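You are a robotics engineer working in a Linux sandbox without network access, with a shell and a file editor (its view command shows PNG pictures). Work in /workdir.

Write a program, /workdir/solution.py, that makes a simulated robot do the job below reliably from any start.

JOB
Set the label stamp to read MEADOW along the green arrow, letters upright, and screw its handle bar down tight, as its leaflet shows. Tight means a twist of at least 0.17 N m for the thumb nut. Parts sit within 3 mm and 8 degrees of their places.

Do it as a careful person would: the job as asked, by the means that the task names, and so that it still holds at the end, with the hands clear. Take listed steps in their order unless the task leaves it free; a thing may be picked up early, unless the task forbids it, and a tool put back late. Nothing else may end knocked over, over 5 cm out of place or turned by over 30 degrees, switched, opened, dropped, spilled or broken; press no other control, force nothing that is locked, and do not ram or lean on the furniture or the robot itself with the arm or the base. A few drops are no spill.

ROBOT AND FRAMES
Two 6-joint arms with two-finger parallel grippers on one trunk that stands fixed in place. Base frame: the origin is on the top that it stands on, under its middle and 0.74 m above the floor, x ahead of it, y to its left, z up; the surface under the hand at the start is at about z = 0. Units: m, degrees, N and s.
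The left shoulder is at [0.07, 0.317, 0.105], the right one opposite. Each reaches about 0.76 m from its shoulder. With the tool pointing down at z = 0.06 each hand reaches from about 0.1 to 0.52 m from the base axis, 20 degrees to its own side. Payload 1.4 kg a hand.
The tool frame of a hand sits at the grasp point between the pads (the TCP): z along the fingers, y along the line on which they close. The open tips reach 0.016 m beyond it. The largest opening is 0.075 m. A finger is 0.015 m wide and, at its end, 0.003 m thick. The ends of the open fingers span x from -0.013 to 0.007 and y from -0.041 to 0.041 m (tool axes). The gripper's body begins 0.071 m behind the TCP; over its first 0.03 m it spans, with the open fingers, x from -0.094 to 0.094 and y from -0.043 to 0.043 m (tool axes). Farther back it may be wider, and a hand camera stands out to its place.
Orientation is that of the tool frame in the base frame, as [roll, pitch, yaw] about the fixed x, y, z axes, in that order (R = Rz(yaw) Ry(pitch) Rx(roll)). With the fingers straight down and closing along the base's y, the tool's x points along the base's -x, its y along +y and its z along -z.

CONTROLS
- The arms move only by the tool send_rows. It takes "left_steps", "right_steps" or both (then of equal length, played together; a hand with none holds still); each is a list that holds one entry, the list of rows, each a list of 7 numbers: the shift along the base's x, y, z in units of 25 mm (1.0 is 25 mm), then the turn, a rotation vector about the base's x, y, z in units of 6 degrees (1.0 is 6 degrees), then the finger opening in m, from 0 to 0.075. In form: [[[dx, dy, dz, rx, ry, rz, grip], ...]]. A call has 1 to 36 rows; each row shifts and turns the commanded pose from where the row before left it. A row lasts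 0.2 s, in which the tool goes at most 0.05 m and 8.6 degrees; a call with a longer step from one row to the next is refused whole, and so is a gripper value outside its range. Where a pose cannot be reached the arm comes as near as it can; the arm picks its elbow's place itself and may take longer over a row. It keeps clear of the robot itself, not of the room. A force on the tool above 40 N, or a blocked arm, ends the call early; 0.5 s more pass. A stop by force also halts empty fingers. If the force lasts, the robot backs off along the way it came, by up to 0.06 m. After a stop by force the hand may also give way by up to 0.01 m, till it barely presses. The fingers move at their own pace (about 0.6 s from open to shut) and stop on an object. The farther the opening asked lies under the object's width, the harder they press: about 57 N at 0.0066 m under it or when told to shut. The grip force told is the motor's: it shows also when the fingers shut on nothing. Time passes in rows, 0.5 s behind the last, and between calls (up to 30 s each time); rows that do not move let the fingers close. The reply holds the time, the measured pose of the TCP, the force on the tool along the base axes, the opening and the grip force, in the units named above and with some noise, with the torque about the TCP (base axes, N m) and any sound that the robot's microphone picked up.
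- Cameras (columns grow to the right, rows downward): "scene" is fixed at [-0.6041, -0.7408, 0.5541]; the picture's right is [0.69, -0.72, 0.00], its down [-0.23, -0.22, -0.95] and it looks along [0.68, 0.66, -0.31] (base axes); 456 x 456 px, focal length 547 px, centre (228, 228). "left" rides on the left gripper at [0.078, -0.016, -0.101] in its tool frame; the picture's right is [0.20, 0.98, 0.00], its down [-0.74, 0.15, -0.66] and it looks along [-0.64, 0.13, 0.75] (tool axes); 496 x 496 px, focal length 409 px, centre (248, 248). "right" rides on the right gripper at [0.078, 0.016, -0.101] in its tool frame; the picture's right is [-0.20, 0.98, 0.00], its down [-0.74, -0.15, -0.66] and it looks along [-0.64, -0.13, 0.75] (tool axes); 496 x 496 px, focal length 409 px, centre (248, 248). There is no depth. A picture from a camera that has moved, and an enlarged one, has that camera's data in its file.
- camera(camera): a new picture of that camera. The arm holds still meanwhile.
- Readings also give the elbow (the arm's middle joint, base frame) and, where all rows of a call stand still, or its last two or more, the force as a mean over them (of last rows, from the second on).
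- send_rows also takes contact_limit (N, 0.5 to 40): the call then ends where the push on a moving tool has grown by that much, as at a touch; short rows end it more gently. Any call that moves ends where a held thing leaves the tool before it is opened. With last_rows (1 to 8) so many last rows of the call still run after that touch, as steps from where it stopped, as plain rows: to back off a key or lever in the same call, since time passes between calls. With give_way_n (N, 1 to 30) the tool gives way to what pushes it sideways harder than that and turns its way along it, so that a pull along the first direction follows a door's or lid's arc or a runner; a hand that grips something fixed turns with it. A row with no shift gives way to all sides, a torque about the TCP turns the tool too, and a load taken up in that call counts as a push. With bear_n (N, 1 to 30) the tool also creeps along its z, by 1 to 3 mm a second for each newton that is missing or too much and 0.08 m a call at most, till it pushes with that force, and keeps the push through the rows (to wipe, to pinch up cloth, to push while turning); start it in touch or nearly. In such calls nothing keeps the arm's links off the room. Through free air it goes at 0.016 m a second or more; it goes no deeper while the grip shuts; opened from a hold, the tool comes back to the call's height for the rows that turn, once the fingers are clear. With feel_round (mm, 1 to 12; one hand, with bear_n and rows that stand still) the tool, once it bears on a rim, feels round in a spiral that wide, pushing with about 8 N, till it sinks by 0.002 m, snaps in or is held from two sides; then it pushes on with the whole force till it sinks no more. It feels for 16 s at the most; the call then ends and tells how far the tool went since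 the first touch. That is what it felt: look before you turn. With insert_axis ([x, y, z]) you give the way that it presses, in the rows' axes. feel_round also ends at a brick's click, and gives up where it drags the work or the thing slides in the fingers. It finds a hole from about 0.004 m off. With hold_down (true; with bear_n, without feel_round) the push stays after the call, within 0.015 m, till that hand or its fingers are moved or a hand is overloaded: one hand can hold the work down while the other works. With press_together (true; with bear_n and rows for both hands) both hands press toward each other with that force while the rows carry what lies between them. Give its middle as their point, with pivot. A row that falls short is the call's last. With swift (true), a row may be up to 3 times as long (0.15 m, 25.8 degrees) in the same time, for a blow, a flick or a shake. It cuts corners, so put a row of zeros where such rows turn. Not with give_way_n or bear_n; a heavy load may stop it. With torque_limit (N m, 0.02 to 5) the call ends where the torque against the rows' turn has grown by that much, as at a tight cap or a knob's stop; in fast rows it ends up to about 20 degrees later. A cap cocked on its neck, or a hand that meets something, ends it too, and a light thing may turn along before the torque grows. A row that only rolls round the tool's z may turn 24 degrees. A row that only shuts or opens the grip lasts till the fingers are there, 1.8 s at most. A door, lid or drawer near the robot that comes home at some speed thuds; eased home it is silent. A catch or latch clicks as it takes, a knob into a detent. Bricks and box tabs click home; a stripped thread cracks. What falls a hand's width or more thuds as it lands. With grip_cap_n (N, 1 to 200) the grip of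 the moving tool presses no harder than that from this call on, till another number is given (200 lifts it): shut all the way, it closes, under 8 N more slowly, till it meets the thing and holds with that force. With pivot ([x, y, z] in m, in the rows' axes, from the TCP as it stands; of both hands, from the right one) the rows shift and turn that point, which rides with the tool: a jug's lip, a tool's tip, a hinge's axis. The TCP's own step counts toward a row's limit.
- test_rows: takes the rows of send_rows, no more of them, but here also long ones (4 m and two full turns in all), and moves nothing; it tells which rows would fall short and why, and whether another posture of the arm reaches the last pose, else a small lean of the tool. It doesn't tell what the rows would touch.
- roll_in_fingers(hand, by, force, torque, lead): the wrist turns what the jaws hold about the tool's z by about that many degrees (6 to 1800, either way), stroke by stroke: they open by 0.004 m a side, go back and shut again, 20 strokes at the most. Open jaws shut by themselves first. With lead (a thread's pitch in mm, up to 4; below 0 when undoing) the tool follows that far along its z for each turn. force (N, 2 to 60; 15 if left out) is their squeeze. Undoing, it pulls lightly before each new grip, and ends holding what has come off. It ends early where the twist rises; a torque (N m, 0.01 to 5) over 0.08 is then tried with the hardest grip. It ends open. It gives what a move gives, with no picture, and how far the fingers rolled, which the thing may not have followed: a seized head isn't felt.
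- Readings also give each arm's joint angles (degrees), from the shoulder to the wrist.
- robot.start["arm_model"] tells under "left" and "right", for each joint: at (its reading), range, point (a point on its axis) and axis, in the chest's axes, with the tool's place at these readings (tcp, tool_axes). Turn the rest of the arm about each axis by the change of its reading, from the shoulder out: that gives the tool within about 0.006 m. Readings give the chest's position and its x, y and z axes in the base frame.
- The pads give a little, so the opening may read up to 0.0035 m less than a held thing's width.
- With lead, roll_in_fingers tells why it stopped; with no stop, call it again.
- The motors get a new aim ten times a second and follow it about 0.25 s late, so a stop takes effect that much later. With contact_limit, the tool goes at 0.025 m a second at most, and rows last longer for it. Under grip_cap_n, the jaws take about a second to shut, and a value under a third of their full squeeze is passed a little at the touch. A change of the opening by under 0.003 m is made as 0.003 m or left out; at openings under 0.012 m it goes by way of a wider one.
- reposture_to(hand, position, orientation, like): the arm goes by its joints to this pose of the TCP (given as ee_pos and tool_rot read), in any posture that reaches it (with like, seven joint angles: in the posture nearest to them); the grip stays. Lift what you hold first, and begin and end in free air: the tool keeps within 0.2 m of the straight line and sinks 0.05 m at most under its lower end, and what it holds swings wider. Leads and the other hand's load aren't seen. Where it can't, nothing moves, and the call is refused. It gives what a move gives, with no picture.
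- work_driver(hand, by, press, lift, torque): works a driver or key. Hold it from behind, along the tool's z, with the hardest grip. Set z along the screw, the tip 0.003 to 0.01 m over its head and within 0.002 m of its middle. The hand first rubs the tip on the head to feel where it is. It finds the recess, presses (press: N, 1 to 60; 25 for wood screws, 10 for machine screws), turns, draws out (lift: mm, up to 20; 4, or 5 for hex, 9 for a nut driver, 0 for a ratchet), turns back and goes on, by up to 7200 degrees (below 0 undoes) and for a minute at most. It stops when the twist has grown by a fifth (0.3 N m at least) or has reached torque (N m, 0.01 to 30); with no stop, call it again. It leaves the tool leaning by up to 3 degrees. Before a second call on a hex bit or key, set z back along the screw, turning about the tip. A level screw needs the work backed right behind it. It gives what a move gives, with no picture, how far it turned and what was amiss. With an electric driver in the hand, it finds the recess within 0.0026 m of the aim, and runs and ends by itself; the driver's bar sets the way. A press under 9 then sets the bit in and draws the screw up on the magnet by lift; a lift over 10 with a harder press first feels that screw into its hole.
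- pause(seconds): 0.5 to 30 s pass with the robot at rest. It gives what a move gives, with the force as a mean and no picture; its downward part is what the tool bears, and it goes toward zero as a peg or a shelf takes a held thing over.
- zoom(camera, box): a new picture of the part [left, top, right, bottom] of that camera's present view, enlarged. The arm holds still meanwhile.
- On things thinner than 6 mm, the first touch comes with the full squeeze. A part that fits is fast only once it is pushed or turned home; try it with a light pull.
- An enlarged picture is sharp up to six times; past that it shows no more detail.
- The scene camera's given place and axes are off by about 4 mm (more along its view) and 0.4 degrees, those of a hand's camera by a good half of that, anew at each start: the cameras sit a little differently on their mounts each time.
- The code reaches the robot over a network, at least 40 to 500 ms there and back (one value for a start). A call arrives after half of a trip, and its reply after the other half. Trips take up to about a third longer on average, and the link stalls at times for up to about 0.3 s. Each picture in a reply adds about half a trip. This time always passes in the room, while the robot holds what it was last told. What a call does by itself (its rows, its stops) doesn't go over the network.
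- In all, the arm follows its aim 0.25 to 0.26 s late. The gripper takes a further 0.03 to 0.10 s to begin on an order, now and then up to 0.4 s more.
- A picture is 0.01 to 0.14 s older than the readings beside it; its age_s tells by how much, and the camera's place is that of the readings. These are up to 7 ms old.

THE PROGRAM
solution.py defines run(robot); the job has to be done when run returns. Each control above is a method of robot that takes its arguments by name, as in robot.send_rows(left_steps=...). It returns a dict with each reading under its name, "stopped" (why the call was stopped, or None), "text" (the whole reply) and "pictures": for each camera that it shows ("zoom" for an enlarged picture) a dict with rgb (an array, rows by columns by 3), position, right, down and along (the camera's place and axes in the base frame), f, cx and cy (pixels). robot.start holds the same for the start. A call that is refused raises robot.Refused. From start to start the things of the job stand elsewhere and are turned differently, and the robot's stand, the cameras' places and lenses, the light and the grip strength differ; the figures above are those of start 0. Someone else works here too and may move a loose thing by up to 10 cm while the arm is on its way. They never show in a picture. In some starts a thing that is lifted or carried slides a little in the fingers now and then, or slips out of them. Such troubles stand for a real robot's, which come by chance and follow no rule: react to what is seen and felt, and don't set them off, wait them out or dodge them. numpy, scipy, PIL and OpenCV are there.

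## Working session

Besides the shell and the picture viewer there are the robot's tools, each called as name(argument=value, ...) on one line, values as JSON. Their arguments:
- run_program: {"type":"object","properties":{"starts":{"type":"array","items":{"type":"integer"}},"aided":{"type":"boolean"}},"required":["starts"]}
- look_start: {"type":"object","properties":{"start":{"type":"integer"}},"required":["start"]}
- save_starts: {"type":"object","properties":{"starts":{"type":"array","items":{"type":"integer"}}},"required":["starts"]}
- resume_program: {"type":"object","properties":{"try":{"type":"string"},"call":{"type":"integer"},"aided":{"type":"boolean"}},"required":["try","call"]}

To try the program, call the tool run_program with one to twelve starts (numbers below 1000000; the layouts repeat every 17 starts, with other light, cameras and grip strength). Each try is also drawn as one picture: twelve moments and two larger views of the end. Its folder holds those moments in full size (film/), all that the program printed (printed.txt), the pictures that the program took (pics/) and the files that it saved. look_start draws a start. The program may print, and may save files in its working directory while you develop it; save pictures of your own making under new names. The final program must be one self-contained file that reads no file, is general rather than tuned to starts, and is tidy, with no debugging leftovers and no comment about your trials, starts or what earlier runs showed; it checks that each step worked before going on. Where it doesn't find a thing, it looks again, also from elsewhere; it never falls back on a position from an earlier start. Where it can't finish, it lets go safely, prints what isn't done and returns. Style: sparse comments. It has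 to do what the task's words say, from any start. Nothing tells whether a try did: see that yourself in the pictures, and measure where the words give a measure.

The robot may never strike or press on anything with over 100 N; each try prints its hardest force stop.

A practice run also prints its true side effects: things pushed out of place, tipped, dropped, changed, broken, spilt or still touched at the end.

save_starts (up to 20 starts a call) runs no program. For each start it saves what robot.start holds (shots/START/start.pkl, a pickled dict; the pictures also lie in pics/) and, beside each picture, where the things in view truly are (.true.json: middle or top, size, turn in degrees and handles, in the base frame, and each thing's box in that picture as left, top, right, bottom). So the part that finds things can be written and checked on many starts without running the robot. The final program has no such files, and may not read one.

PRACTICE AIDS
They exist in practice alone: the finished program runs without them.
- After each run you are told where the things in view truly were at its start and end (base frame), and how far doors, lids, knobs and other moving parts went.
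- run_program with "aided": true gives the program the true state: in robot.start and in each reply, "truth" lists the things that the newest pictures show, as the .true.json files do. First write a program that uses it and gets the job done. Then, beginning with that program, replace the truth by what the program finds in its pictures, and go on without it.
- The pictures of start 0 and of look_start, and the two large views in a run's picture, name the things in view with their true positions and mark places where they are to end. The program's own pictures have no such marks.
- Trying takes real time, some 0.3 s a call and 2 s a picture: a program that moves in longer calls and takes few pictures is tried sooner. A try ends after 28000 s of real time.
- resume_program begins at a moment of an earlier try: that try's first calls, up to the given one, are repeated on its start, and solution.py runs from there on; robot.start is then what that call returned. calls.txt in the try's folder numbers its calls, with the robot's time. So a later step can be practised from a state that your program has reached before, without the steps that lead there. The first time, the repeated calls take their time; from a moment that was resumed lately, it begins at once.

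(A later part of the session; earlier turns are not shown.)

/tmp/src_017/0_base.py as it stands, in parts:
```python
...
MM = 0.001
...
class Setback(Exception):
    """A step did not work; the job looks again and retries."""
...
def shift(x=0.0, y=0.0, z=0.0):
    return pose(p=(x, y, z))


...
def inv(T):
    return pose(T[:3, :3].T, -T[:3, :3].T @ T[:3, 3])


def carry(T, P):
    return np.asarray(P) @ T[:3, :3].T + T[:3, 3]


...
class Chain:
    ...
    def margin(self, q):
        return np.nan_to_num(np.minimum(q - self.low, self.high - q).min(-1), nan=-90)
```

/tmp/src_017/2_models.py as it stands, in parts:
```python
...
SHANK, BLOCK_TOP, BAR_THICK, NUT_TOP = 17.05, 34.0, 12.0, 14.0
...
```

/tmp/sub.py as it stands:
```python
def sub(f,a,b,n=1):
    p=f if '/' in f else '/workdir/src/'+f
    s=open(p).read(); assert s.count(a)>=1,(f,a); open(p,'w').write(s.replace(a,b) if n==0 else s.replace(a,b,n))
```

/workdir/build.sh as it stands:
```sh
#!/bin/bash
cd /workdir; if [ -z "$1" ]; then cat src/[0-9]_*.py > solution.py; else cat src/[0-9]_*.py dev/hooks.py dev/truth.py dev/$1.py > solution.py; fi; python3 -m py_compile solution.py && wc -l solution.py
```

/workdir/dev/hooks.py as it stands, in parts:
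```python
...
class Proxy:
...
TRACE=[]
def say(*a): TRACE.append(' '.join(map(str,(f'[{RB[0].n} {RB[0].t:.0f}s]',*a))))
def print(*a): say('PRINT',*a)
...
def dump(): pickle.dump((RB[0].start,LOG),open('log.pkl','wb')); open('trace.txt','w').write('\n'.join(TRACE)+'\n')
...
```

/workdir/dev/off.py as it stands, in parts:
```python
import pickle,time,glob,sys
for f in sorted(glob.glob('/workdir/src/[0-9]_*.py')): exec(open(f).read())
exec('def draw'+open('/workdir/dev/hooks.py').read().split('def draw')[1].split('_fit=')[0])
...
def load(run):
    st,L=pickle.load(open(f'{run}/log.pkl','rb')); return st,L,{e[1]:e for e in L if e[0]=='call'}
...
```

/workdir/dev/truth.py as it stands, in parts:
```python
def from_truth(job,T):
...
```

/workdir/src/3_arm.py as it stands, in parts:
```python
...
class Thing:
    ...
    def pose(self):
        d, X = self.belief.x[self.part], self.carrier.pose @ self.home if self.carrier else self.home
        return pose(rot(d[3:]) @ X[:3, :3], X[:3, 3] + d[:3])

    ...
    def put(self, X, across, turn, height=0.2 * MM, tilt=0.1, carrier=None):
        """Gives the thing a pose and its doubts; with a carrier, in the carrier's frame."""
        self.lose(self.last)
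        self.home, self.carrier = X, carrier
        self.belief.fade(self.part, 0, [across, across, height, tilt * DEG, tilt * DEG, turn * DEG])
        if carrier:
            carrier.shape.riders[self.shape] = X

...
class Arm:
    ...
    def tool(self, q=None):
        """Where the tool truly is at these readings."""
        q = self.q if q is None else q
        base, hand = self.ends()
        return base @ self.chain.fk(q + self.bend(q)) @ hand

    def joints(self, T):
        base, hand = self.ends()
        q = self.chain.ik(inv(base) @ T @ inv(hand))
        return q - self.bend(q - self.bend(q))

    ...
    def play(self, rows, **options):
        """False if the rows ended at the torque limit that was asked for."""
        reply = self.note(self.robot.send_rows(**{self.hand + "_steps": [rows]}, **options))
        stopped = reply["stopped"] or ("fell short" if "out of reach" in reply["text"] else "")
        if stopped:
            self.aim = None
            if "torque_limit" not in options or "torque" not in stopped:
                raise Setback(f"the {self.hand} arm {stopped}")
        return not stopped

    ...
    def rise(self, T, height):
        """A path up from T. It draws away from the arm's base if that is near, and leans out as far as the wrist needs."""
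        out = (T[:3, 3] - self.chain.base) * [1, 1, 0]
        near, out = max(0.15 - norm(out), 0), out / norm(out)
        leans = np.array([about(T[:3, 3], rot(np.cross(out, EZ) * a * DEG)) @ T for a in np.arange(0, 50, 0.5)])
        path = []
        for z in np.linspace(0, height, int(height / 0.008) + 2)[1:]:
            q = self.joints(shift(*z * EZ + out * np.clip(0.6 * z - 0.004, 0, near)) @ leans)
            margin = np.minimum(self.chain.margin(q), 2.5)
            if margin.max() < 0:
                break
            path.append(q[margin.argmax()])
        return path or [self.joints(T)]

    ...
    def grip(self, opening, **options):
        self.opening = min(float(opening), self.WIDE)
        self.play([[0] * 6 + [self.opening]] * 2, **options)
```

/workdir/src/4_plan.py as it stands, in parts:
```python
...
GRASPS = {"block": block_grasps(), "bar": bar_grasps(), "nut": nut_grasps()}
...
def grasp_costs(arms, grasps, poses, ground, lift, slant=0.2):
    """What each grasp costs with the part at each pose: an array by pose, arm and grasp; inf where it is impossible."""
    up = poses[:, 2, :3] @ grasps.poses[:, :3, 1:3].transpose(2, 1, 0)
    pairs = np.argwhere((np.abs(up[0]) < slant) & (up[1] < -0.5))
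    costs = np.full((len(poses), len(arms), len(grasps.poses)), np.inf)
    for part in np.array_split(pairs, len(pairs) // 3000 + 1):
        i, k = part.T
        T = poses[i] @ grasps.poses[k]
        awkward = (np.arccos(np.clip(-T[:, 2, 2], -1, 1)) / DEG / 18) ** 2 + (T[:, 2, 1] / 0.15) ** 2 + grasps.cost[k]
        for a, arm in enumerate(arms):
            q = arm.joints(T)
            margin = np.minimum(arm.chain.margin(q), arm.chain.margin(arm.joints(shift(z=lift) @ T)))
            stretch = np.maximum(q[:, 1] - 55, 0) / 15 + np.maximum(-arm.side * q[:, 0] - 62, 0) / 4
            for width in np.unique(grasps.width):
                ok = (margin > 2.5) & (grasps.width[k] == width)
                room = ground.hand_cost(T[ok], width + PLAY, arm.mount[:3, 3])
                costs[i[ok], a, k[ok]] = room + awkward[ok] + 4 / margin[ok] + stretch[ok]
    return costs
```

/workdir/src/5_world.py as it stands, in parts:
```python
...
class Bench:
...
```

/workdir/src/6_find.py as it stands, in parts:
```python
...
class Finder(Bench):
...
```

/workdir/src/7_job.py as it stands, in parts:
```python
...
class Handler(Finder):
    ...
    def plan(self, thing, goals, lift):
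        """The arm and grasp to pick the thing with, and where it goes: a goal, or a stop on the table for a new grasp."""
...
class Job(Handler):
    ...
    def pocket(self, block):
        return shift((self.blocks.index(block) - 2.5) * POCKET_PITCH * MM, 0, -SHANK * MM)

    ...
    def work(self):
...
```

```bash
cd /workdir; cat > /tmp/p.py <<'E'
exec(open('/tmp/sub.py').read())
sub('0_base.py','''        return np.nan_to_num(np.minimum(q - self.low, self.high - q).min(-1), nan=-90)
''','''        return np.nan_to_num(np.minimum(q - self.low, self.high - q).min(-1), nan=-90)

    def ease(self, q):
        """The margin, allowing for the wrist meeting its stop early when the arm is stretched."""
        return np.fmin(self.margin(q), self.high[3] - np.maximum(-25 - q[..., 2], 0) ** 2 / 75 - q[..., 3])
''')
sub('3_arm.py','''        path = []
        for z in''','''        path, ease = [], min(self.chain.ease(self.joints(T)), 2.5)
        for z in''')
sub('3_arm.py','''            path.append(q[margin.argmax()])''','''            path.append(q[np.argmax(10 * margin + np.minimum(self.chain.ease(q), ease))])''')
sub('3_arm.py','''        stopped = reply["stopped"] or ("fell short" if "out of reach" in reply["text"] else "")''','''        short = "out of reach" in reply["text"] and np.array(rows)[:, :6].any()
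        stopped = reply["stopped"] or ("fell short" if short else "")''')
sub('4_plan.py','''            q = arm.joints(T)
            margin = np.minimum(arm.chain.margin(q), arm.chain.margin(arm.joints(shift(z=lift) @ T)))
            stretch = np.maximum(q[:, 1] - 55, 0) / 15 + np.maximum(-arm.side * q[:, 0] - 62, 0) / 4
''','''            q, lifted = arm.joints(T), arm.joints(shift(z=lift) @ T)
            margin = np.minimum(arm.chain.margin(q), arm.chain.margin(lifted))
            stretch = np.maximum(q[:, 1] - 55, 0) / 15 + np.maximum(-arm.side * q[:, 0] - 62, 0) / 4
            stretch += 0.6 * np.maximum(2.5 - arm.chain.ease(lifted), 0)
''')
E
cp -r src /tmp/src_021; python3 /tmp/p.py
cat > dev/t_plan.py <<'E'
import sys,glob,pickle,json,time
SRC=sys.argv[1]
for f in sorted(glob.glob(SRC+'/[0-9]_*.py')): exec(open(f).read())
exec(open('/workdir/dev/truth.py').read())
np.set_printoptions(linewidth=220,suppress=True,precision=0)
class R: pass
Arm.cramped=lambda s,T:0.0
Bench.use=lambda s,a:None
Finder.bare=lambda s,P:np.ones(len(P),bool)
def ease(q): return -2-max(-25-q[2],0)**2/75-q[3]
for s in range(17):
    r=R(); r.start=pickle.load(open(f'/workdir/shots/{s}/start.pkl','rb'))
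    T=[]
    for f in ('scene','left','right'):
        for t in json.load(open(f'/workdir/shots/{s}/pics/000_{f}.true.json'))['things']:
            if not any(u['name']==t['name'] and u['centre']==t['centre'] for u in T): T.append(t)
    job=Job(r)
    try: from_truth(job,T)
    except IndexError: print(s,'incomplete'); continue
    out=[]
    for b in job.blocks:
        if not b.known: continue
        goals=job.frame.pose@job.pocket(b)[None]
        try: arm,k,i,stop=job.plan(b,goals,SHANK*MM+.008)
        except Setback as e: out.append('FAIL'); continue
        g=GRASPS['block'].poses[k]; q=arm.joints(b.pose@g); e=ease(q)
        h=arm.rise(b.pose@g,.04)[-1]
        out.append(f"{arm.hand[0]}{'S' if stop is not None else ''}({q[2]:.0f},{q[3]:.0f}|{e:.0f},{ease(h):.0f}"+(f">{ease(arm.joints(shift(z=.022)@goals[0]@g)):.0f})" if stop is None else ')'))
        b.put(job.pocket(b),MM,1,carrier=job.frame)
    print(s,' '.join(out),flush=True)
E
(python3 dev/t_plan.py /tmp/src_021 > /tmp/o1.txt 2>&1 & python3 dev/t_plan.py src > /tmp/o2.txt 2>&1; wait); paste -d'\n' /tmp/o1.txt /tmp/o2.txt
```

```text
0 incomplete
0 incomplete
1 l(-42,-11|5,-4>20) l(-13,-23|21,12>19) l(46,-33|31,21>17) lS(-11,-23|21,13) lS(-38,-19|15,-2) l(42,-34|32,22>9)
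1 l(-30,-21|19,7>13) l(-13,-23|21,12>19) l(46,-33|31,21>17) lS(-11,-23|21,13) lS(-38,-19|15,5) l(42,-34|32,22>9)
2 lS(12,-31|29,20) lS(-45,-10|2,-6) r(25,-34|32,23>13) r(-39,-37|33,15>42) l(-8,-31|29,21>3) r(-5,-26|24,15>19)
2 lS(12,-31|29,20) lS(-45,-19|12,4) r(25,-34|32,23>13) r(-39,-37|33,15>42) l(-8,-31|29,21>3) r(-5,-26|24,15>19)
3 l(3,-28|26,18>11) r(-22,-23|21,11>22) l(-1,-36|34,26>18) lS(-22,-29|27,17) lS(47,-32|30,20) l(24,-49|47,38>22)
3 l(3,-28|26,18>11) r(-22,-23|21,11>22) l(-1,-36|34,26>18) lS(-22,-29|27,17) lS(47,-33|31,21) l(24,-49|47,38>22)
4 lS(41,-40|38,28) l(-42,-23|17,-5>28) r(14,-31|29,21>18) lS(-6,-25|23,15) r(-25,-18|16,6>21) r(6,-29|27,19>24)
4 lS(41,-40|38,28) l(-42,-23|17,5>28) r(14,-31|29,21>18) lS(-6,-25|23,15) r(-25,-18|16,6>21) r(6,-29|27,19>24)
5 lS(-6,-26|24,15) l(54,-23|21,11>29) lS(28,-34|32,23) l(-19,-21|19,10>19) l(5,-29|27,18>17) lS(-25,-18|16,6)
5 lS(-6,-26|24,15) l(54,-23|21,11>29) lS(28,-34|32,23) l(-19,-21|19,10>19) l(5,-29|27,18>17) lS(-25,-18|16,6)
6 r(35,-29|27,17>33) r(38,-34|32,23>20) r(7,-30|28,19>23) r(19,-33|31,22>22) r(19,-33|31,22>24) r(-16,-29|27,18>27)
6 r(35,-29|27,17>33) r(38,-34|32,23>20) r(7,-30|28,19>23) r(19,-33|31,22>22) r(19,-33|31,22>24) r(-16,-29|27,18>27)
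7 lS(-44,-15|8,-9) rS(-31,-15|13,-0) l(-20,-24|22,13>-2) l(33,-54|52,42>20) r(-4,-26|24,15>21) r(27,-34|32,23>24)
7 lS(-44,-15|8,5) rS(-31,-15|13,3) r(12,-31|29,20>18) l(33,-54|52,42>20) r(-4,-26|24,15>21) r(27,-34|32,23>24)
8 lS(7,-30|28,19) l(-3,-27|25,16>19) lS(57,-23|21,13) l(34,-38|36,26>26) l(46,-33|31,21>11)
8 lS(7,-30|28,19) l(-3,-27|25,16>19) lS(57,-23|21,13) l(34,-38|36,26>26) l(46,-33|31,21>11)
9 l(16,-41|39,31>17) l(20,-33|31,22>11) l(45,-34|32,22>-2) l(33,-41|39,29>21) lS(30,-34|32,23) r(-3,-39|37,29>32)
9 l(16,-41|39,31>17) l(20,-33|31,22>11) l(46,-33|31,21>26) l(33,-41|39,29>21) lS(30,-34|32,23) r(-3,-39|37,29>32)
10 l(-9,-33|31,23>22) l(3,-28|26,18>6) r(-10,-44|42,33>33) l(-21,-29|27,17>13) l(47,-41|39,29>3) lS(25,-95|93,84)
10 l(-9,-33|31,23>22) l(3,-28|26,18>6) r(-10,-44|42,33>33) l(-21,-29|27,17>13) l(47,-41|39,29>3) lS(25,-95|93,84)
11 l(56,-26|24,17>20) l(-44,-10|4,-5>26) l(-22,-19|17,8>17) l(-19,-21|19,10>15) l(30,-34|32,23>12) l(11,-31|29,20>9)
11 l(56,-26|24,17>20) l(-41,-12|7,4>33) l(-22,-19|17,8>17) l(-19,-21|19,10>15) l(30,-34|32,23>12) l(11,-31|29,20>9)
12 lS(54,-28|26,16) r(-1,-27|25,17>20) r(29,-34|32,23>23) l(-9,-40|38,30>31) r(-3,-26|24,16>24) r(-15,-22|20,11>24)
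12 lS(54,-28|26,16) r(-1,-27|25,17>20) r(29,-34|32,23>23) l(-9,-40|38,30>31) r(-3,-26|24,16>24) r(-15,-22|20,11>24)
13 l(-3,-33|31,23>17) l(-34,-29|26,11>28) l(-36,-39|35,20>41) r(-7,-25|23,15>19) r(-3,-27|25,16>21)
13 l(-3,-33|31,23>17) l(-34,-29|26,11>28) l(-36,-39|35,20>41) r(-7,-25|23,15>19) r(-3,-27|25,16>21)
14 r(-45,-28|21,-0>22) r(15,-32|30,21>17) r(-52,-25|13,3>8) r(45,-38|36,26>24) r(34,-34|32,23>13) r(37,-34|32,23>11)
14 r(-45,-28|21,4>22) r(15,-32|30,21>17) r(-52,-25|13,3>8) r(45,-38|36,26>24) r(34,-34|32,23>13) r(37,-34|32,23>11)
15 l(26,-41|39,30>17) l(-34,-17|14,-0>11) l(51,-34|32,22>-2) l(-24,-37|35,25>20) lS(-32,-15|12,-2) r(11,-23|21,12>15)
15 l(26,-41|39,30>17) l(-34,-17|14,4>11) l(53,-35|33,23>26) l(-24,-37|35,25>20) lS(-32,-15|12,4) r(11,-23|21,12>15)
16 l(53,-29|27,17>20) l(-12,-23|21,12>19) l(-6,-25|23,15>17) r(-27,-20|18,6>14) l(14,-48|46,37>33) l(14,-31|29,21>9)
16 l(53,-29|27,17>20) l(-12,-23|21,12>19) l(-6,-25|23,15>17) r(-27,-20|18,6>14) l(14,-48|46,37>33) l(14,-31|29,21>9)
```

```bash
cd /workdir; for x in "021_start53 355 385" "021_start59 158 185"; do set -- $x; grep -v "noid\|PRINT" runs/$1/trace.txt | cut -c1-150 | awk -F'[][ ]' -v a=$2 -v b=$3 '$2>=a && $2<=b'; echo; done; grep -h "left the tool\|slipped\|slid" runs/0[12]*/trace.txt | grep -v "PRINT\|STOPPED" | cut -c1-120; cat dev/x8.py
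```

```text
[357 538s] see r stamp frame ok 0.99 n118 [-0.4 -0.5 -0.4 -0.1 -0.  -0.1]
[357 538s] see r handle bar ok 0.98 n191 [-0.4  0.4 -0.3 -0.4  0.1 -0.1]
[357 538s] SITS handle bar True [-0.4  0.3 -0.4 -0.4  0.1 -0.1]
[357 538s] STEP set_nut thumb nut 1
[359 538s] PLAN thumb nut 1 right at [ 0.47 -0.3   0.01] up [ 0. -0.  1.] head -97 lean 0 goal 0.9s
[363 549s] see r thumb nut 1 ok 0.92 n94 [ 1.2 -0.2 -0.4 -0.1  0.1  2.6]
[365 552s] see r thumb nut 1 ok 0.95 n94 [ 0.1 -0.2  0.   0.  -0.1 -0.1]
[367 555s] settle 2 moves [-1.1  0.  -2.  -0.1  0.3 -0.1] -> [-0.  -0.  -1.3  1.2 -0.  -0.1]
[369 559s] STOPPED send_rows stopped in row 7 (right hand): the held thing left the tool; the commanded pose is now the measured one
[369 559s] SETBACK the right arm stopped in row 7 (right hand): the held thing left the tool; the commanded pose is now the measured one
[369 559s] STEP free_hands
[370 561s] SETBACK the thumb nut 1 slipped out
[373 566s] STEP set_nut thumb nut 1
[375 566s] see r thumb nut 2 FAIL 0.96 n94 [204.5 -65.4   0.8   0.2   0.2   0. ]
[375 566s] see r thumb nut 1 ok 0.96 n94 [-0.   0.   0.8  0.2  0.2 -0. ]
[375 566s] ADOPT thumb nut 1 True [ 0.47 -0.3   0.01] [-0. -0.  1.] -2
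[377 566s] PLAN thumb nut 1 right at [ 0.47 -0.3   0.01] up [-0. -0.  1.] head -92 lean 0 goal 0.9s
[381 571s] see r thumb nut 1 ok 0.94 n93 [-0.3  0.5 -0.3 -0.1  0.1  1.4]
[383 574s] see r thumb nut 1 ok 0.98 n94 [ 0.3 -0.3  0.2  0.1 -0.1 -0.6]
[383 574s] settle 0 moves [-0.3 -0.4 -1.8  0.1  0.3 -0. ] -> [-0.3 -0.4 -1.8  0.1  0.3 -0. ]

[161 252s] see l letter E ok 0.99 n134 [-0.3  1.5  1.1  0.1  0.   0.9]
[163 255s] see l letter E ok 0.99 n135 [ 0.2 -0.2 -0.8 -0.1  0.3  0.9]
[163 255s] settle 0 moves [-0.  -0.4  0.2 -0.3  0.1  0.2] -> [-0.  -0.4  0.2 -0.3  0.1  0.2]
[167 260s] hold letter E 1.00 n99 w23.1 [-0.1  0.3  0.2] [0.  0.4 0.2]
[170 264s] STOPPED send_rows stopped in row 6 (left hand): the held thing left the tool; the commanded pose is now the measured one
[170 264s] SETBACK the left arm stopped in row 6 (left hand): the held thing left the tool; the commanded pose is now the measured one
[170 264s] STEP free_hands
[171 265s] SETBACK the letter E slipped out
[174 270s] STEP set_letter letter E
[175 270s] see l stamp frame ok 0.92 n143 [-0.2 -0.8  1.9  0.1 -0.1  0. ]
[175 270s] sightfail l letter O 0.03 n118
[175 270s] see l handle bar ok 0.69 n154 [ 0.1 -0.6 -0.1  0.1 -0.2 -0.1]
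[175 270s] sightfail l thumb nut 1 0.00 n0
[175 270s] see l thumb nut 2 ok 0.96 n93 [ 0.3  0.7 -1.5 -0.   0.1  1.8]
[176 270s] see l letter E ok 1.00 n120 [-0.2  0.   0.   0.  -0.6  0.3]
[176 270s] ADOPT letter E True [0.18 0.12 0.01] [-1.  0.  0.] -156
[178 270s] PLAN letter E left at [0.18 0.12 0.01] up [-1.  0.  0.] head 7 lean -10 ('stop', array([0.37, 0.24]), array([-1.,  0.,  0.])) 4.5s
[182 282s] see l letter E ok 1.00 n88 [-1.7 -1.3  3.1 -0.5  0.  -0.3]
[184 285s] see l letter E ok 0.98 n141 [-0.5  0.1  0.9 -0.   0.1 -0.1]
[184 285s] settle 0 moves [ 0.1 -0.   0.1 -0.1 -0.1  0. ] -> [ 0.1 -0.   0.1 -0.1 -0.1  0. ]

[729 1320s] SETBACK the right arm stopped in row 20 (right hand): the held thing left the tool; the commanded pose is no
[410 679s] SETBACK the right arm stopped in row 6 (right hand): the held thing left the tool; the commanded pose is now 
[411 681s] SETBACK the thumb nut 1 slipped out
[521 928s] SETBACK the letter W has slid in the fingers
[369 559s] SETBACK the right arm stopped in row 7 (right hand): the held thing left the tool; the commanded pose is now 
[370 561s] SETBACK the thumb nut 1 slipped out
[170 264s] SETBACK the left arm stopped in row 6 (left hand): the held thing left the tool; the commanded pose is now th
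[171 265s] SETBACK the letter E slipped out
def run(robot):
    robot=Proxy(robot); job=Job(robot); arm=job.arms[0]; out=[]
    job.park(job.arms[1]); job.travel(arm,arm.tool(np.array([0,-10,20,-10,0,0.])))
    arm.opening=0.042; az=-13
    for head in (0,30,60,90,110,-30,-60,-90,-110):
        for lean in range(-60,51,10):
            for z in (0.0235,0.04,0.06,0.1):
                rs=np.arange(0.22,0.045,-0.005)
                T=np.array([tool_pose(az+head,lean,arm.chain.base+rz(az)@[r,0,z]) for r in rs]); q=arm.chain.ik(T)
                ok=arm.chain.margin(q)>0
                if ok.sum()<2: continue
                b=arm.barred(q[ok]); t=robot.last['text']
                out.append((head,lean,z,rs[ok],b,t))
    pickle.dump(out,open('probe.pkl','wb'))
```

```bash
cd /workdir; cat dev/hooks.py; cat > dev/x10.py <<'E'
import random
def inject(job):
    rnd=random.Random(str(job.robot.start['right_ee_pos']))
    plan={rnd.choice(job.blocks[:3]).name:rnd.uniform(.3,.9),rnd.choice(job.blocks[3:]).name:rnd.uniform(.8,1),'handle bar':rnd.uniform(.1,.6),'thumb nut 1':rnd.uniform(.7,1)}
    say('INJECT plan',plan)
    follow=Arm.follow
    def f(arm,path,pace=0.04,press=False,**o):
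        if arm.load and arm.load.name in plan and pace>=0.02 and len(path)>15:
            u=plan.pop(arm.load.name); follow(arm,path[:max(1,int(u*len(path)))],pace)
            say('INJECT drop',arm.load.name,carry(arm.tool()@arm.hold,arm.load.middle).round(3),'in frame',carry(inv(job.frame.pose)@arm.tool()@arm.hold,arm.load.middle).round(3))
            arm.grip(0.06); arm.grip(0); arm.aim=None
            raise Setback('injected slip')
        return follow(arm,path,pace,press,**o)
    Arm.follow=f
def run(robot):
    robot=Proxy(robot); t0=time.time()
    try:
        job=Job(robot); inject(job); job.work()
    except Exception: say('CRASH',traceback.format_exc())
    dump()
    builtins.print(f'calls {robot.n} pics {NPIC[0]} real {time.time()-t0:.0f}s cpu {time.process_time():.0f}s')
    for l in [l for l in TRACE if 'PRINT' in l or 'CRASH' in l][-3:]: builtins.print(l[-300:])
E
./build.sh x10
```

```text
# ======== dev hooks
import pickle, time, traceback
np.set_printoptions(linewidth=200, suppress=True, precision=2)
LOG=[]; NPIC=[0]; RB=[None]
def slim(r):
    r=dict(r); r.pop('arm_model',None)
    if r.get('pictures'): r['pictures']={k:{**p,'rgb':cv2.imencode('.png',np.asarray(p['rgb']))[1]} for k,p in r['pictures'].items()}
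    return r
class Proxy:
    def __init__(s,r): s._r=r; s.start=r.start; s.Refused=r.Refused; s.n=0; s.t=0; s.truth=r.start.get('truth'); s.last=r.start; RB[0]=s
    def __getattr__(s,name):
        f=getattr(s._r,name)
        def call(**k):
            r=f(**k); s.n+=1; s.t=r.get('t',s.t); s.last=r
            if r.get('pictures'): NPIC[0]+=1; s.truth=r.get('truth')
            LOG.append(('call',s.n,name,k,slim(r)))
            if r.get('stopped'): say('STOPPED',name,r['stopped'])
            if name=='send_rows' and 'out of reach' in r['text']: say('SHORT',[l for l in r['text'].split('\n') if 'out of reach' in l])
            if name=='send_rows' and ('sound' in r['text'] or 'heard' in r['text']): say('SOUND',[l for l in r['text'].split('\n') if 'sound' in l or 'heard' in l])
            return r
        return call
TRACE=[]
def say(*a): TRACE.append(' '.join(map(str,(f'[{RB[0].n} {RB[0].t:.0f}s]',*a))))
def print(*a): say('PRINT',*a)
import builtins
def dump(): pickle.dump((RB[0].start,LOG),open('log.pkl','wb')); open('trace.txt','w').write('\n'.join(TRACE)+'\n')
def g6(d): return np.r_[d[:3]/MM,d[3:]/DEG]
def draw(v,items,s=2):
    im=cv2.resize(v.rgb[...,::-1],None,fx=s,fy=s,interpolation=cv2.INTER_CUBIC)
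    for sh,X in items:
        rows,uv,n=v.edges(sh,X)
        if not len(rows): continue
        d,st=v.measure(rows,uv,n,2)
        for u,a,b in zip(uv,d,st):
            col=(0,255,0) if b>.3 and abs(a)<.6 else (0,255,255) if b>.3 and abs(a)<1.2 else (0,0,255)
            cv2.circle(im,tuple(np.int32(((u+.5)*s-.5)*16)),20,col,-1,cv2.LINE_AA,4)
    return im
_fit=Fit.__init__
def _f(s,views,shape,*a,**k): s.views,s.shape=views,shape; _fit(s,views,shape,*a,**k); FITS.append(s); del FITS[:-12]
FITS=[]; Fit.__init__=_f
def snap(fit,tag): cv2.imwrite(f'd{RB[0].n:04d}_{tag}.jpg'.replace(' ',''),draw(fit.views[-1],[(fit.shape,fit.X)],1.5),[cv2.IMWRITE_JPEG_QUALITY,75])
VERB=1
def wrap_(cls,name,after=None,before=None):
    if not hasattr(cls,name): return
    f=getattr(cls,name)
    def g(s,*a,**k):
        st=before(s,*a,**k) if before else None
        try: r=f(s,*a,**k)
        except Setback:
            if name=='check_hold' and FITS: say('holdfail',[round(x.share,2) for x in FITS[-6:]]); snap(max(FITS[-6:],key=lambda x:x.share),'hold_FAIL')
            raise
        if after: after(s,r,st,*a,**k)
        return r
    setattr(cls,name,g)
def _lb(s,arm,thing,fit,*a):
    X,H=s.belief.expect(arm,thing); return g6(gap(X,fit.X))
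def _la(s,r,st,arm,thing,fit,*a):
    LOG.append(('learn',RB[0].n,arm.hand,thing.name,s.things.index(thing),arm.q.copy(),arm.slack.copy(),fit.X,getattr(fit,'info',None),fit.share,r,arm.mount,thing.pose if thing.known else None,arm.width))
    say('see',arm.hand[0],thing.name,'ok' if r else 'FAIL',f'{fit.share:.2f} n{fit.count:.0f}',st.round(1)); snap(fit,thing.name.replace(' ','')+('' if r else '_FAIL'))
wrap_(Bench,'learn',_la,_lb)
def _ha(s,r,st,arm,*a):
    f=[f for f in FITS if np.allclose(arm.mount@f.X,arm.hold) and f.views[0] is r[-1]]
    if not f: say('hold-unseen',[round(x.share,2) for x in FITS[-7:]]); snap(FITS[-7:][0],'hold_UNSEEN'); return
    f=f[-1]
    LOG.append(('hold',RB[0].n,arm.hand,arm.load.name,f.X,f.share,arm.width,arm.mount))
    D=arm.hold@inv(st); say('hold',arm.load.name,f'{f.share:.2f} n{f.count:.0f} w{arm.width/MM:.1f}',((carry(arm.hold,arm.load.middle)-carry(st,arm.load.middle))/MM).round(1),(unrot(D[:3,:3])/DEG).round(1)); snap(f,'hold')
wrap_(Bench,'check_hold',_ha,lambda s,arm,*a:arm.hold.copy())
wrap_(Arm,'settle',lambda s,r,st,T,p,w,above=0,**k:say('settle',RB[0].n-st[0],'moves',st[1].round(1),'->',g6(s.miss(T,p,s.q)).round(1)),lambda s,T,p,*a,**k:(RB[0].n,g6(s.miss(T,p,s.q))))
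def _fa(s,r,st,path,*a,**k): LOG.append(('follow',RB[0].n,s.hand,st,np.array(path[-1]),s.q.copy(),a,k,s.lag.copy()))
wrap_(Arm,'follow',_fa,lambda s,*a,**k:s.q.copy())
wrap_(Job,'push',lambda s,r,st,arm,*a,**k:say('push z',round(r/MM,1),'calls',RB[0].n-st,RB[0].last.get(arm.hand+'_contact_force')),lambda s,*a,**k:RB[0].n)
def _pa(s,r,st,thing,*a,**k):
    arm,k,goal,stop=r; T=thing.pose@GRASPS[thing.kind].poses[k]
    say('PLAN',thing.name,arm.hand,'at',thing.centre.round(3),'up',thing.pose[2,:3].round(1),'head',round(bearing(-T[:3,0])),'lean',round(np.degrees(np.arcsin(-T[2,0]))),'goal' if stop is None else ('stop',stop[:2,3].round(2),stop[2,:3].round(1)),f'{time.time()-st:.1f}s')
wrap_(Handler,'plan',_pa,lambda *a,**k:time.time())
_sb=Setback.__init__
def _s(s,*a): _sb(s,*a); say('SETBACK',*a)
Setback.__init__=_s
def _ia(s,r,st,dq): LOG.append(('inch',RB[0].n,s.hand,st,dq,s.q-st,s.trim.copy()))
wrap_(Arm,'inch',_ia,lambda s,*a,**k:s.q.copy())

def _sa(s,r,st,arm,thing,views,*a):
    F=[f for f in FITS[-3:] if f.views is views and f.shape is thing.shape]
    if not r and F:
        f=max(F,key=lambda f:f.share); say('sightfail',arm.hand[0],thing.name,f'{f.share:.2f} n{f.count:.0f}'); snap(f,thing.name+'_NOSIGHT')
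wrap_(Bench,'sight',_sa)
wrap_(Job,'sits',lambda s,r,st,arm,thing,place,*a:say('SITS',thing.name,r,g6(gap(place,thing.seat)).round(1) if r else (s.belief.x[thing.part][:3]/MM).round(1)))
wrap_(Job,'see_nut',lambda s,r,st,arm,nut:say('NUT',(nut.seat[:3,3]/MM).round(1)))
wrap_(Arm,'barred',lambda s,r,st,path:r and say('barred',s.hand,len(path),r[:8],np.round(path[-1]),RB[0].last['text'].split('(')[-1][:70]))
def _ida(s,r,st,arm,thing,views,*a):
    if r is None and FITS and FITS[-1].views is views:
        f=max([f for f in FITS if f.views is views],key=lambda f:f.share); say('noid',thing.name,f'{f.share:.2f} n{f.count:.0f}')
        if f.share>.55: snap(f,thing.name+'_NOID')
wrap_(Finder,'identify',_ida)
wrap_(Bench,'adopt',lambda s,r,st,arm,thing,fit:say('ADOPT',thing.name,r,*((thing.centre.round(3),thing.pose[2,:3].round(2),round(bearing(thing.pose[:3,0]))) if r else ())))
wrap_(Finder,'go_and_look',lambda s,r,st,*a:say('lookout',r.hand,r.q.round()))
wrap_(Job,'tighten',lambda s,r,st,arm,path:say('tighten',round(r,2),'turned',round(st[0]-arm.q[5],1),'w',arm.width,[e[4][arm.hand+'_wrist_torque'][2] for e in LOG[st[1]:] if e[0]=='call']),lambda s,arm,path:(arm.q[5],len(LOG)))
wrap_(Job,'circle',lambda s,r,st,nut:say('circle',r[0].hand,len(r[1])*4,'lean',round(np.degrees(np.arccos(-r[1][0][2,2])))))
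wrap_(Job,'attempt',None,lambda s,action,*a:say('STEP',action.__name__,*[getattr(x,'name',getattr(x,'hand','')) for x in a]))
def _ma(s,r,st): LOG.append(('mount',s.hand,s.mount)); say('mount',s.hand,r,round(FITS[-1].share,2),g6(gap(st,s.mount)).round(1))
wrap_(Arm,'find_mount',_ma,lambda s:s.mount)
1925 solution.py
```

run_program(starts=[68,72,75,77,80,82], aided=true)

```text
start 68: the program ran to its end; ended at 2411 s after 1683 calls; force stops 0; side effects: none; picture: runs/024_start68/film.png
truly, at the start (base frame, m): letter block middle [0.273, 0.22, 0.017], turned -10.0 degrees; letter block middle [0.336, 0.51, 0.017], turned 122.0 degrees; letter block middle [0.203, 0.335, 0.017], turned -111.0 degrees; letter block middle [0.458, 0.279, 0.017], turned 119.0 degrees; letter block middle [0.208, 0.159, 0.017], turned -146.0 degrees; letter block middle [0.562, 0.443, 0.017], turned -125.0 degrees; handle bar middle [0.146, -0.076, 0.032], turned 62.0 degrees; thumb nut middle [0.218, 0.096, 0.007], turned -93.0 degrees; toadstool cap middle [0.332, -0.44, 0.01], turned -90.0 degrees; toy lantern middle [0.242, -0.411, 0.049], turned -90.0 degrees; toadstool stem middle [0.242, -0.453, 0.033], turned -90.0 degrees; letter holder middle [0.337, 0.405, 0.009], turned -90.0 degrees; toadstool stem middle [0.242, -0.495, 0.033], turned -90.0 degrees; peg holder middle [0.242, -0.495, 0.01], turned -90.0 degrees; charcoal carton middle [0.237, 0.965, 0.01], turned -96.0 degrees; moss tin middle [0.157, 0.965, 0.01], turned -70.0 degrees
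truly, at the end (base frame, m): letter block middle [0.352, 0.215, 0.028], turned -90.0 degrees; letter block middle [0.353, 0.193, 0.028], turned -90.0 degrees; letter block middle [0.352, 0.171, 0.028], turned -90.0 degrees; handle bar middle [0.351, 0.16, 0.077], turned 90.0 degrees; thumb nut middle [0.353, 0.245, 0.07], turned 7.0 degrees; thumb nut middle [0.441, 0.258, 0.007], turned -119.0 degrees; toy lantern middle [0.242, -0.411, 0.049], turned -90.0 degrees; toadstool stem middle [0.242, -0.453, 0.033], turned -90.0 degrees; toadstool stem middle [0.242, -0.495, 0.033], turned -90.0 degrees; peg holder middle [0.242, -0.495, 0.01], turned -90.0 degrees; chimney pot middle [0.242, -0.537, 0.027], turned -90.0 degrees; letter holder middle [0.337, 0.405, 0.009], turned -90.0 degrees; toadstool cap middle [0.332, -0.44, 0.01], turned -90.0 degrees; toadstool stem middle [0.242, -0.579, 0.033], turned -90.0 degrees; toadstool cap middle [0.337, -0.565, 0.01], turned -90.0 degrees; stamp frame middle [0.352, 0.16, 0.044], turned -90.0 degrees
calls 1683 pics 558 real 2711s cpu 232s
[1581 2256s] PRINT Setback: the thumb nut 1 does not go in
[1670 2393s] PRINT Setback: the thumb nut 1 does not go in
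[1683 2411s] PRINT Not done: putting the thumb nut 1 on; tightening the thumb nut 1; putting the thumb nut 2 on; tightening the thumb nut 2

start 72: the program ran to its end; ended at 1282 s after 1061 calls; force stops 0; side effects: none; picture: runs/024_start72/film.png
truly, at the start (base frame, m): letter block middle [0.074, 0.039, 0.017], turned 114.0 degrees; letter block middle [0.474, 0.0, 0.017], turned -84.0 degrees; letter block middle [0.243, -0.062, 0.017], turned -130.0 degrees; letter block middle [0.43, 0.234, 0.017], turned 133.0 degrees; letter block middle [0.442, -0.112, 0.017], turned -101.0 degrees; letter block middle [0.278, 0.003, 0.017], turned 155.0 degrees; handle bar middle [0.416, -0.305, 0.032], turned -110.0 degrees; thumb nut middle [0.228, -0.143, 0.007], turned -105.0 degrees; letter holder middle [0.337, 0.155, 0.009], turned -90.0 degrees; stamp frame middle [0.352, -0.09, 0.044], turned -90.0 degrees; stamp leaflet middle [0.619, -0.123, 0.133], turned -86.0 degrees; toy lantern middle [0.242, -0.661, 0.049], turned -90.0 degrees; plant feed carton middle [0.392, 0.715, 0.01], turned -82.0 degrees; coir tablet middle [0.317, 0.72, 0.01], turned -90.0 degrees
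truly, at the end (base frame, m): letter block middle [0.352, -0.101, 0.028], turned -90.0 degrees; letter block middle [0.352, -0.146, 0.028], turned -90.0 degrees; handle bar middle [0.351, -0.091, 0.077], turned -90.0 degrees; thumb nut middle [0.352, -0.176, 0.064], turned -91.0 degrees; thumb nut middle [0.195, -0.025, 0.007], turned 72.0 degrees; toy lantern middle [0.242, -0.661, 0.049], turned -90.0 degrees; letter holder middle [0.337, 0.155, 0.009], turned -90.0 degrees; toadstool stem middle [0.242, -0.703, 0.033], turned -90.0 degrees; charcoal carton middle [0.237, 0.715, 0.01], turned -96.0 degrees; toadstool cap middle [0.332, -0.69, 0.01], turned -90.0 degrees; toadstool stem middle [0.242, -0.745, 0.033], turned -90.0 degrees; peg holder middle [0.242, -0.745, 0.01], turned -90.0 degrees; coir tablet middle [0.317, 0.72, 0.01], turned -90.0 degrees; stamp frame middle [0.351, -0.09, 0.044], turned -90.0 degrees; chimney pot middle [0.242, -0.787, 0.027], turned -90.0 degrees; plant feed carton middle [0.392, 0.715, 0.01], turned -82.0 degrees
calls 1061 pics 367 real 1011s cpu 203s
[844 1063s] PRINT Setback: cannot find the thumb nut 1
[1057 1274s] PRINT Setback: cannot find the thumb nut 1
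[1061 1282s] PRINT Not done: putting the thumb nut 1 on; tightening the thumb nut 1; putting the thumb nut 2 on; tightening the thumb nut 2

start 75: the program ran to its end; ended at 324 s after 144 calls; force stops 0; side effects: none; picture: runs/024_start75/film.png
truly, at the start (base frame, m): letter block middle [0.535, 0.213, 0.017], turned -43.0 degrees; letter block middle [0.445, -0.011, 0.017], turned 63.0 degrees; letter block middle [0.276, -0.081, 0.017], turned -127.0 degrees; letter block middle [0.366, 0.279, 0.017], turned 11.0 degrees; letter block middle [0.203, 0.071, 0.017], turned 158.0 degrees; letter block middle [0.163, -0.069, 0.017], turned 23.0 degrees; handle bar middle [0.196, -0.2, 0.032], turned -19.0 degrees; thumb nut middle [0.432, -0.184, 0.007], turned -36.0 degrees; thumb nut middle [0.366, -0.358, 0.007], turned -108.0 degrees; letter holder middle [0.337, 0.155, 0.009], turned -90.0 degrees; stamp frame middle [0.352, -0.09, 0.044], turned -90.0 degrees; stamp leaflet middle [0.608, -0.058, 0.133], turned -80.0 degrees; toy lantern middle [0.242, -0.661, 0.049], turned -90.0 degrees; toadstool cap middle [0.332, -0.69, 0.01], turned -90.0 degrees; toadstool stem middle [0.242, -0.703, 0.033], turned -90.0 degrees
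truly, at the end (base frame, m): letter block middle [0.59, 0.243, 0.01], turned -122.0 degrees; letter block middle [0.445, -0.011, 0.017], turned 63.0 degrees; letter block middle [0.276, -0.081, 0.017], turned -127.0 degrees; letter block middle [0.366, 0.279, 0.017], turned 11.0 degrees; letter block middle [0.203, 0.071, 0.017], turned 158.0 degrees; letter block middle [0.163, -0.069, 0.017], turned 23.0 degrees; handle bar middle [0.196, -0.2, 0.032], turned -19.0 degrees; thumb nut middle [0.432, -0.184, 0.007], turned -36.0 degrees; thumb nut middle [0.366, -0.358, 0.007], turned -108.0 degrees; toy lantern middle [0.242, -0.661, 0.049], turned -90.0 degrees; letter holder middle [0.337, 0.155, 0.009], turned -90.0 degrees; toadstool stem middle [0.242, -0.703, 0.033], turned -90.0 degrees; toadstool cap middle [0.332, -0.69, 0.01], turned -90.0 degrees; toadstool stem middle [0.242, -0.745, 0.033], turned -90.0 degrees; peg holder middle [0.242, -0.745, 0.01], turned -90.0 degrees; stamp frame middle [0.352, -0.09, 0.044], turned -90.0 degrees
calls 144 pics 61 real 372s cpu 128s
[137 299s] PRINT Setback: no grasp brings the letter M to its place
[140 308s] PRINT Setback: no grasp brings the letter M to its place
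NT Not done: setting the letter M; setting the letter E; setting the letter A; setting the letter D; setting the letter O; setting the letter W; checking the word; laying the handle bar on; putting the thumb nut 1 on; tightening the thumb nut 1; putting the thumb nut 2 on; tightening the thumb nut 2

start 77: the program ran to its end; ended at 2285 s after 1271 calls; force stops 0; side effects: none; picture: runs/024_start77/film.png
truly, at the start (base frame, m): letter block middle [0.39, 0.292, 0.017], turned 2.0 degrees; letter block middle [0.172, 0.006, 0.017], turned 19.0 degrees; letter block middle [0.256, 0.269, 0.017], turned 72.0 degrees; letter block middle [0.232, 0.084, 0.017], turned 14.0 degrees; letter block middle [0.323, 0.303, 0.017], turned 169.0 degrees; letter block middle [0.426, -0.082, 0.017], turned 163.0 degrees; handle bar middle [0.379, -0.48, 0.032], turned 143.0 degrees; thumb nut middle [0.234, -0.255, 0.007], turned 152.0 degrees; letter holder middle [0.337, 0.155, 0.009], turned -90.0 degrees; stamp frame middle [0.352, -0.09, 0.044], turned -90.0 degrees; stamp leaflet middle [0.567, 0.002, 0.133], turned -88.0 degrees; toy lantern middle [0.242, -0.661, 0.049], turned -90.0 degrees; toadstool cap middle [0.332, -0.69, 0.01], turned -90.0 degrees; plant feed carton middle [0.392, 0.715, 0.01], turned -82.0 degrees; toadstool stem middle [0.242, -0.703, 0.033], turned -90.0 degrees
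truly, at the end (base frame, m): letter block middle [0.352, -0.056, 0.028], turned -90.0 degrees; letter block middle [0.352, -0.079, 0.028], turned -90.0 degrees; letter block middle [0.352, -0.1, 0.028], turned -91.0 degrees; letter block middle [0.352, -0.123, 0.028], turned -90.0 degrees; letter block middle [0.351, -0.145, 0.028], turned -90.0 degrees; handle bar middle [0.352, -0.089, 0.077], turned 90.0 degrees; thumb nut middle [0.352, -0.005, 0.064], turned 59.0 degrees; toy lantern middle [0.242, -0.661, 0.049], turned -90.0 degrees; toadstool stem middle [0.242, -0.703, 0.033], turned -90.0 degrees; letter holder middle [0.337, 0.155, 0.009], turned -90.0 degrees; moss tin middle [0.157, 0.715, 0.01], turned -70.0 degrees; toadstool cap middle [0.332, -0.69, 0.01], turned -90.0 degrees; toadstool stem middle [0.242, -0.745, 0.033], turned -90.0 degrees; peg holder middle [0.242, -0.745, 0.01], turned -90.0 degrees; stamp frame middle [0.352, -0.09, 0.044], turned -90.0 degrees; chimney pot middle [0.242, -0.787, 0.027], turned -90.0 degrees
calls 1271 pics 341 real 2017s cpu 375s
[871 1391s] PRINT Setback: the right arm stopped in row 7 (right hand): the held thing left the tool; the commanded pose is now the measured one
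[1032 1808s] PRINT Setback: the right arm stopped in row 21 (right hand): the held thing left the tool; the commanded pose is now the measured one
[1271 2285s] PRINT Done: the stamp reads MEADOW and both thumb nuts are tight.

start 80: the program ran to its end; ended at 3111 s after 2184 calls; force stops 0; side effects: none; picture: runs/024_start80/film.png
truly, at the start (base frame, m): letter block middle [0.176, 0.205, 0.017], turned 129.0 degrees; letter block middle [0.263, -0.014, 0.017], turned -140.0 degrees; letter block middle [0.228, -0.129, 0.017], turned 17.0 degrees; letter block middle [0.443, 0.042, 0.017], turned 22.0 degrees; letter block middle [0.228, 0.022, 0.01], turned 21.0 degrees; letter block middle [0.448, -0.097, 0.017], turned 131.0 degrees; handle bar middle [0.463, -0.318, 0.032], turned -103.0 degrees; thumb nut middle [0.33, -0.339, 0.007], turned -121.0 degrees; stamp frame middle [0.352, -0.14, 0.044], turned -90.0 degrees; letter holder middle [0.333, 0.099, 0.009], turned -93.0 degrees; stamp leaflet middle [0.617, -0.17, 0.133], turned -92.0 degrees
truly, at the end (base frame, m): letter block middle [0.352, -0.085, 0.028], turned -90.0 degrees; letter block middle [0.351, -0.107, 0.028], turned -90.0 degrees; letter block middle [0.042, -0.166, 0.01], turned 180.0 degrees; letter block middle [0.443, 0.042, 0.017], turned 22.0 degrees; letter block middle [0.228, 0.022, 0.01], turned 21.0 degrees; letter block middle [0.448, -0.097, 0.017], turned 131.0 degrees; handle bar middle [0.463, -0.318, 0.032], turned -103.0 degrees; thumb nut middle [0.33, -0.339, 0.007], turned -121.0 degrees; thumb nut middle [0.275, -0.431, 0.007], turned -32.0 degrees; toy lantern middle [0.242, -0.711, 0.049], turned -90.0 degrees; stamp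 frame middle [0.352, -0.14, 0.044], turned -90.0 degrees; letter holder middle [0.333, 0.099, 0.009], turned -93.0 degrees; toadstool stem middle [0.242, -0.753, 0.033], turned -90.0 degrees; toadstool cap middle [0.332, -0.74, 0.01], turned -90.0 degrees; toadstool stem middle [0.242, -0.795, 0.033], turned -90.0 degrees; peg holder middle [0.242, -0.795, 0.01], turned -90.0 degrees
calls 2184 pics 566 real 1929s cpu 470s
[2001 2856s] PRINT Setback: cannot find the letter A
[2180 3102s] PRINT Setback: cannot find the letter A
[2184 3111s] PRINT Not done: setting the letter A; setting the letter D; setting the letter O; setting the letter W; checking the word; laying the handle bar on; putting the thumb nut 1 on; tightening the thumb nut 1; putting the thumb nut 2 on; tightening the thumb nut 2

start 82: the program ran to its end; ended at 400 s after 236 calls; force stops 0; side effects: none; picture: runs/024_start82/film.png
truly, at the start (base frame, m): letter block middle [0.226, 0.202, 0.017], turned 89.0 degrees; letter block middle [0.354, -0.2, 0.017], turned -38.0 degrees; letter block middle [0.591, -0.209, 0.017], turned -158.0 degrees; letter block middle [0.114, -0.07, 0.017], turned 140.0 degrees; letter block middle [0.249, -0.119, 0.017], turned 145.0 degrees; letter block middle [0.172, -0.134, 0.017], turned 43.0 degrees; handle bar middle [0.439, -0.447, 0.032], turned -75.0 degrees; thumb nut middle [0.505, -0.318, 0.007], turned 120.0 degrees; thumb nut middle [0.558, -0.259, 0.007], turned 177.0 degrees; stamp frame middle [0.419, -0.133, 0.044], turned -45.0 degrees; letter holder middle [0.235, 0.03, 0.009], turned -45.0 degrees; stamp leaflet middle [0.648, 0.007, 0.133], turned -48.0 degrees
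truly, at the end (base frame, m): letter block middle [0.379, -0.094, 0.028], turned -45.0 degrees; letter block middle [0.253, -0.09, 0.012], turned -75.0 degrees; letter block middle [0.591, -0.209, 0.017], turned -158.0 degrees; letter block middle [0.114, -0.07, 0.017], turned 140.0 degrees; letter block middle [0.249, -0.119, 0.017], turned 144.0 degrees; letter block middle [0.172, -0.134, 0.017], turned 43.0 degrees; handle bar middle [0.439, -0.447, 0.032], turned -75.0 degrees; thumb nut middle [0.505, -0.318, 0.007], turned 120.0 degrees; thumb nut middle [0.558, -0.259, 0.007], turned 177.0 degrees; stamp frame middle [0.418, -0.133, 0.044], turned -45.0 degrees; letter holder middle [0.235, 0.03, 0.009], turned -45.0 degrees
calls 236 pics 94 real 457s cpu 145s
[227 376s] PRINT Setback: no grasp brings the letter E to its place
[232 386s] PRINT Setback: no grasp brings the letter E to its place
[236 400s] PRINT Not done: setting the letter E; setting the letter A; setting the letter D; setting the letter O; setting the letter W; checking the word; laying the handle bar on; putting the thumb nut 1 on; tightening the thumb nut 1; putting the thumb nut 2 on; tightening the thumb nut 2
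```

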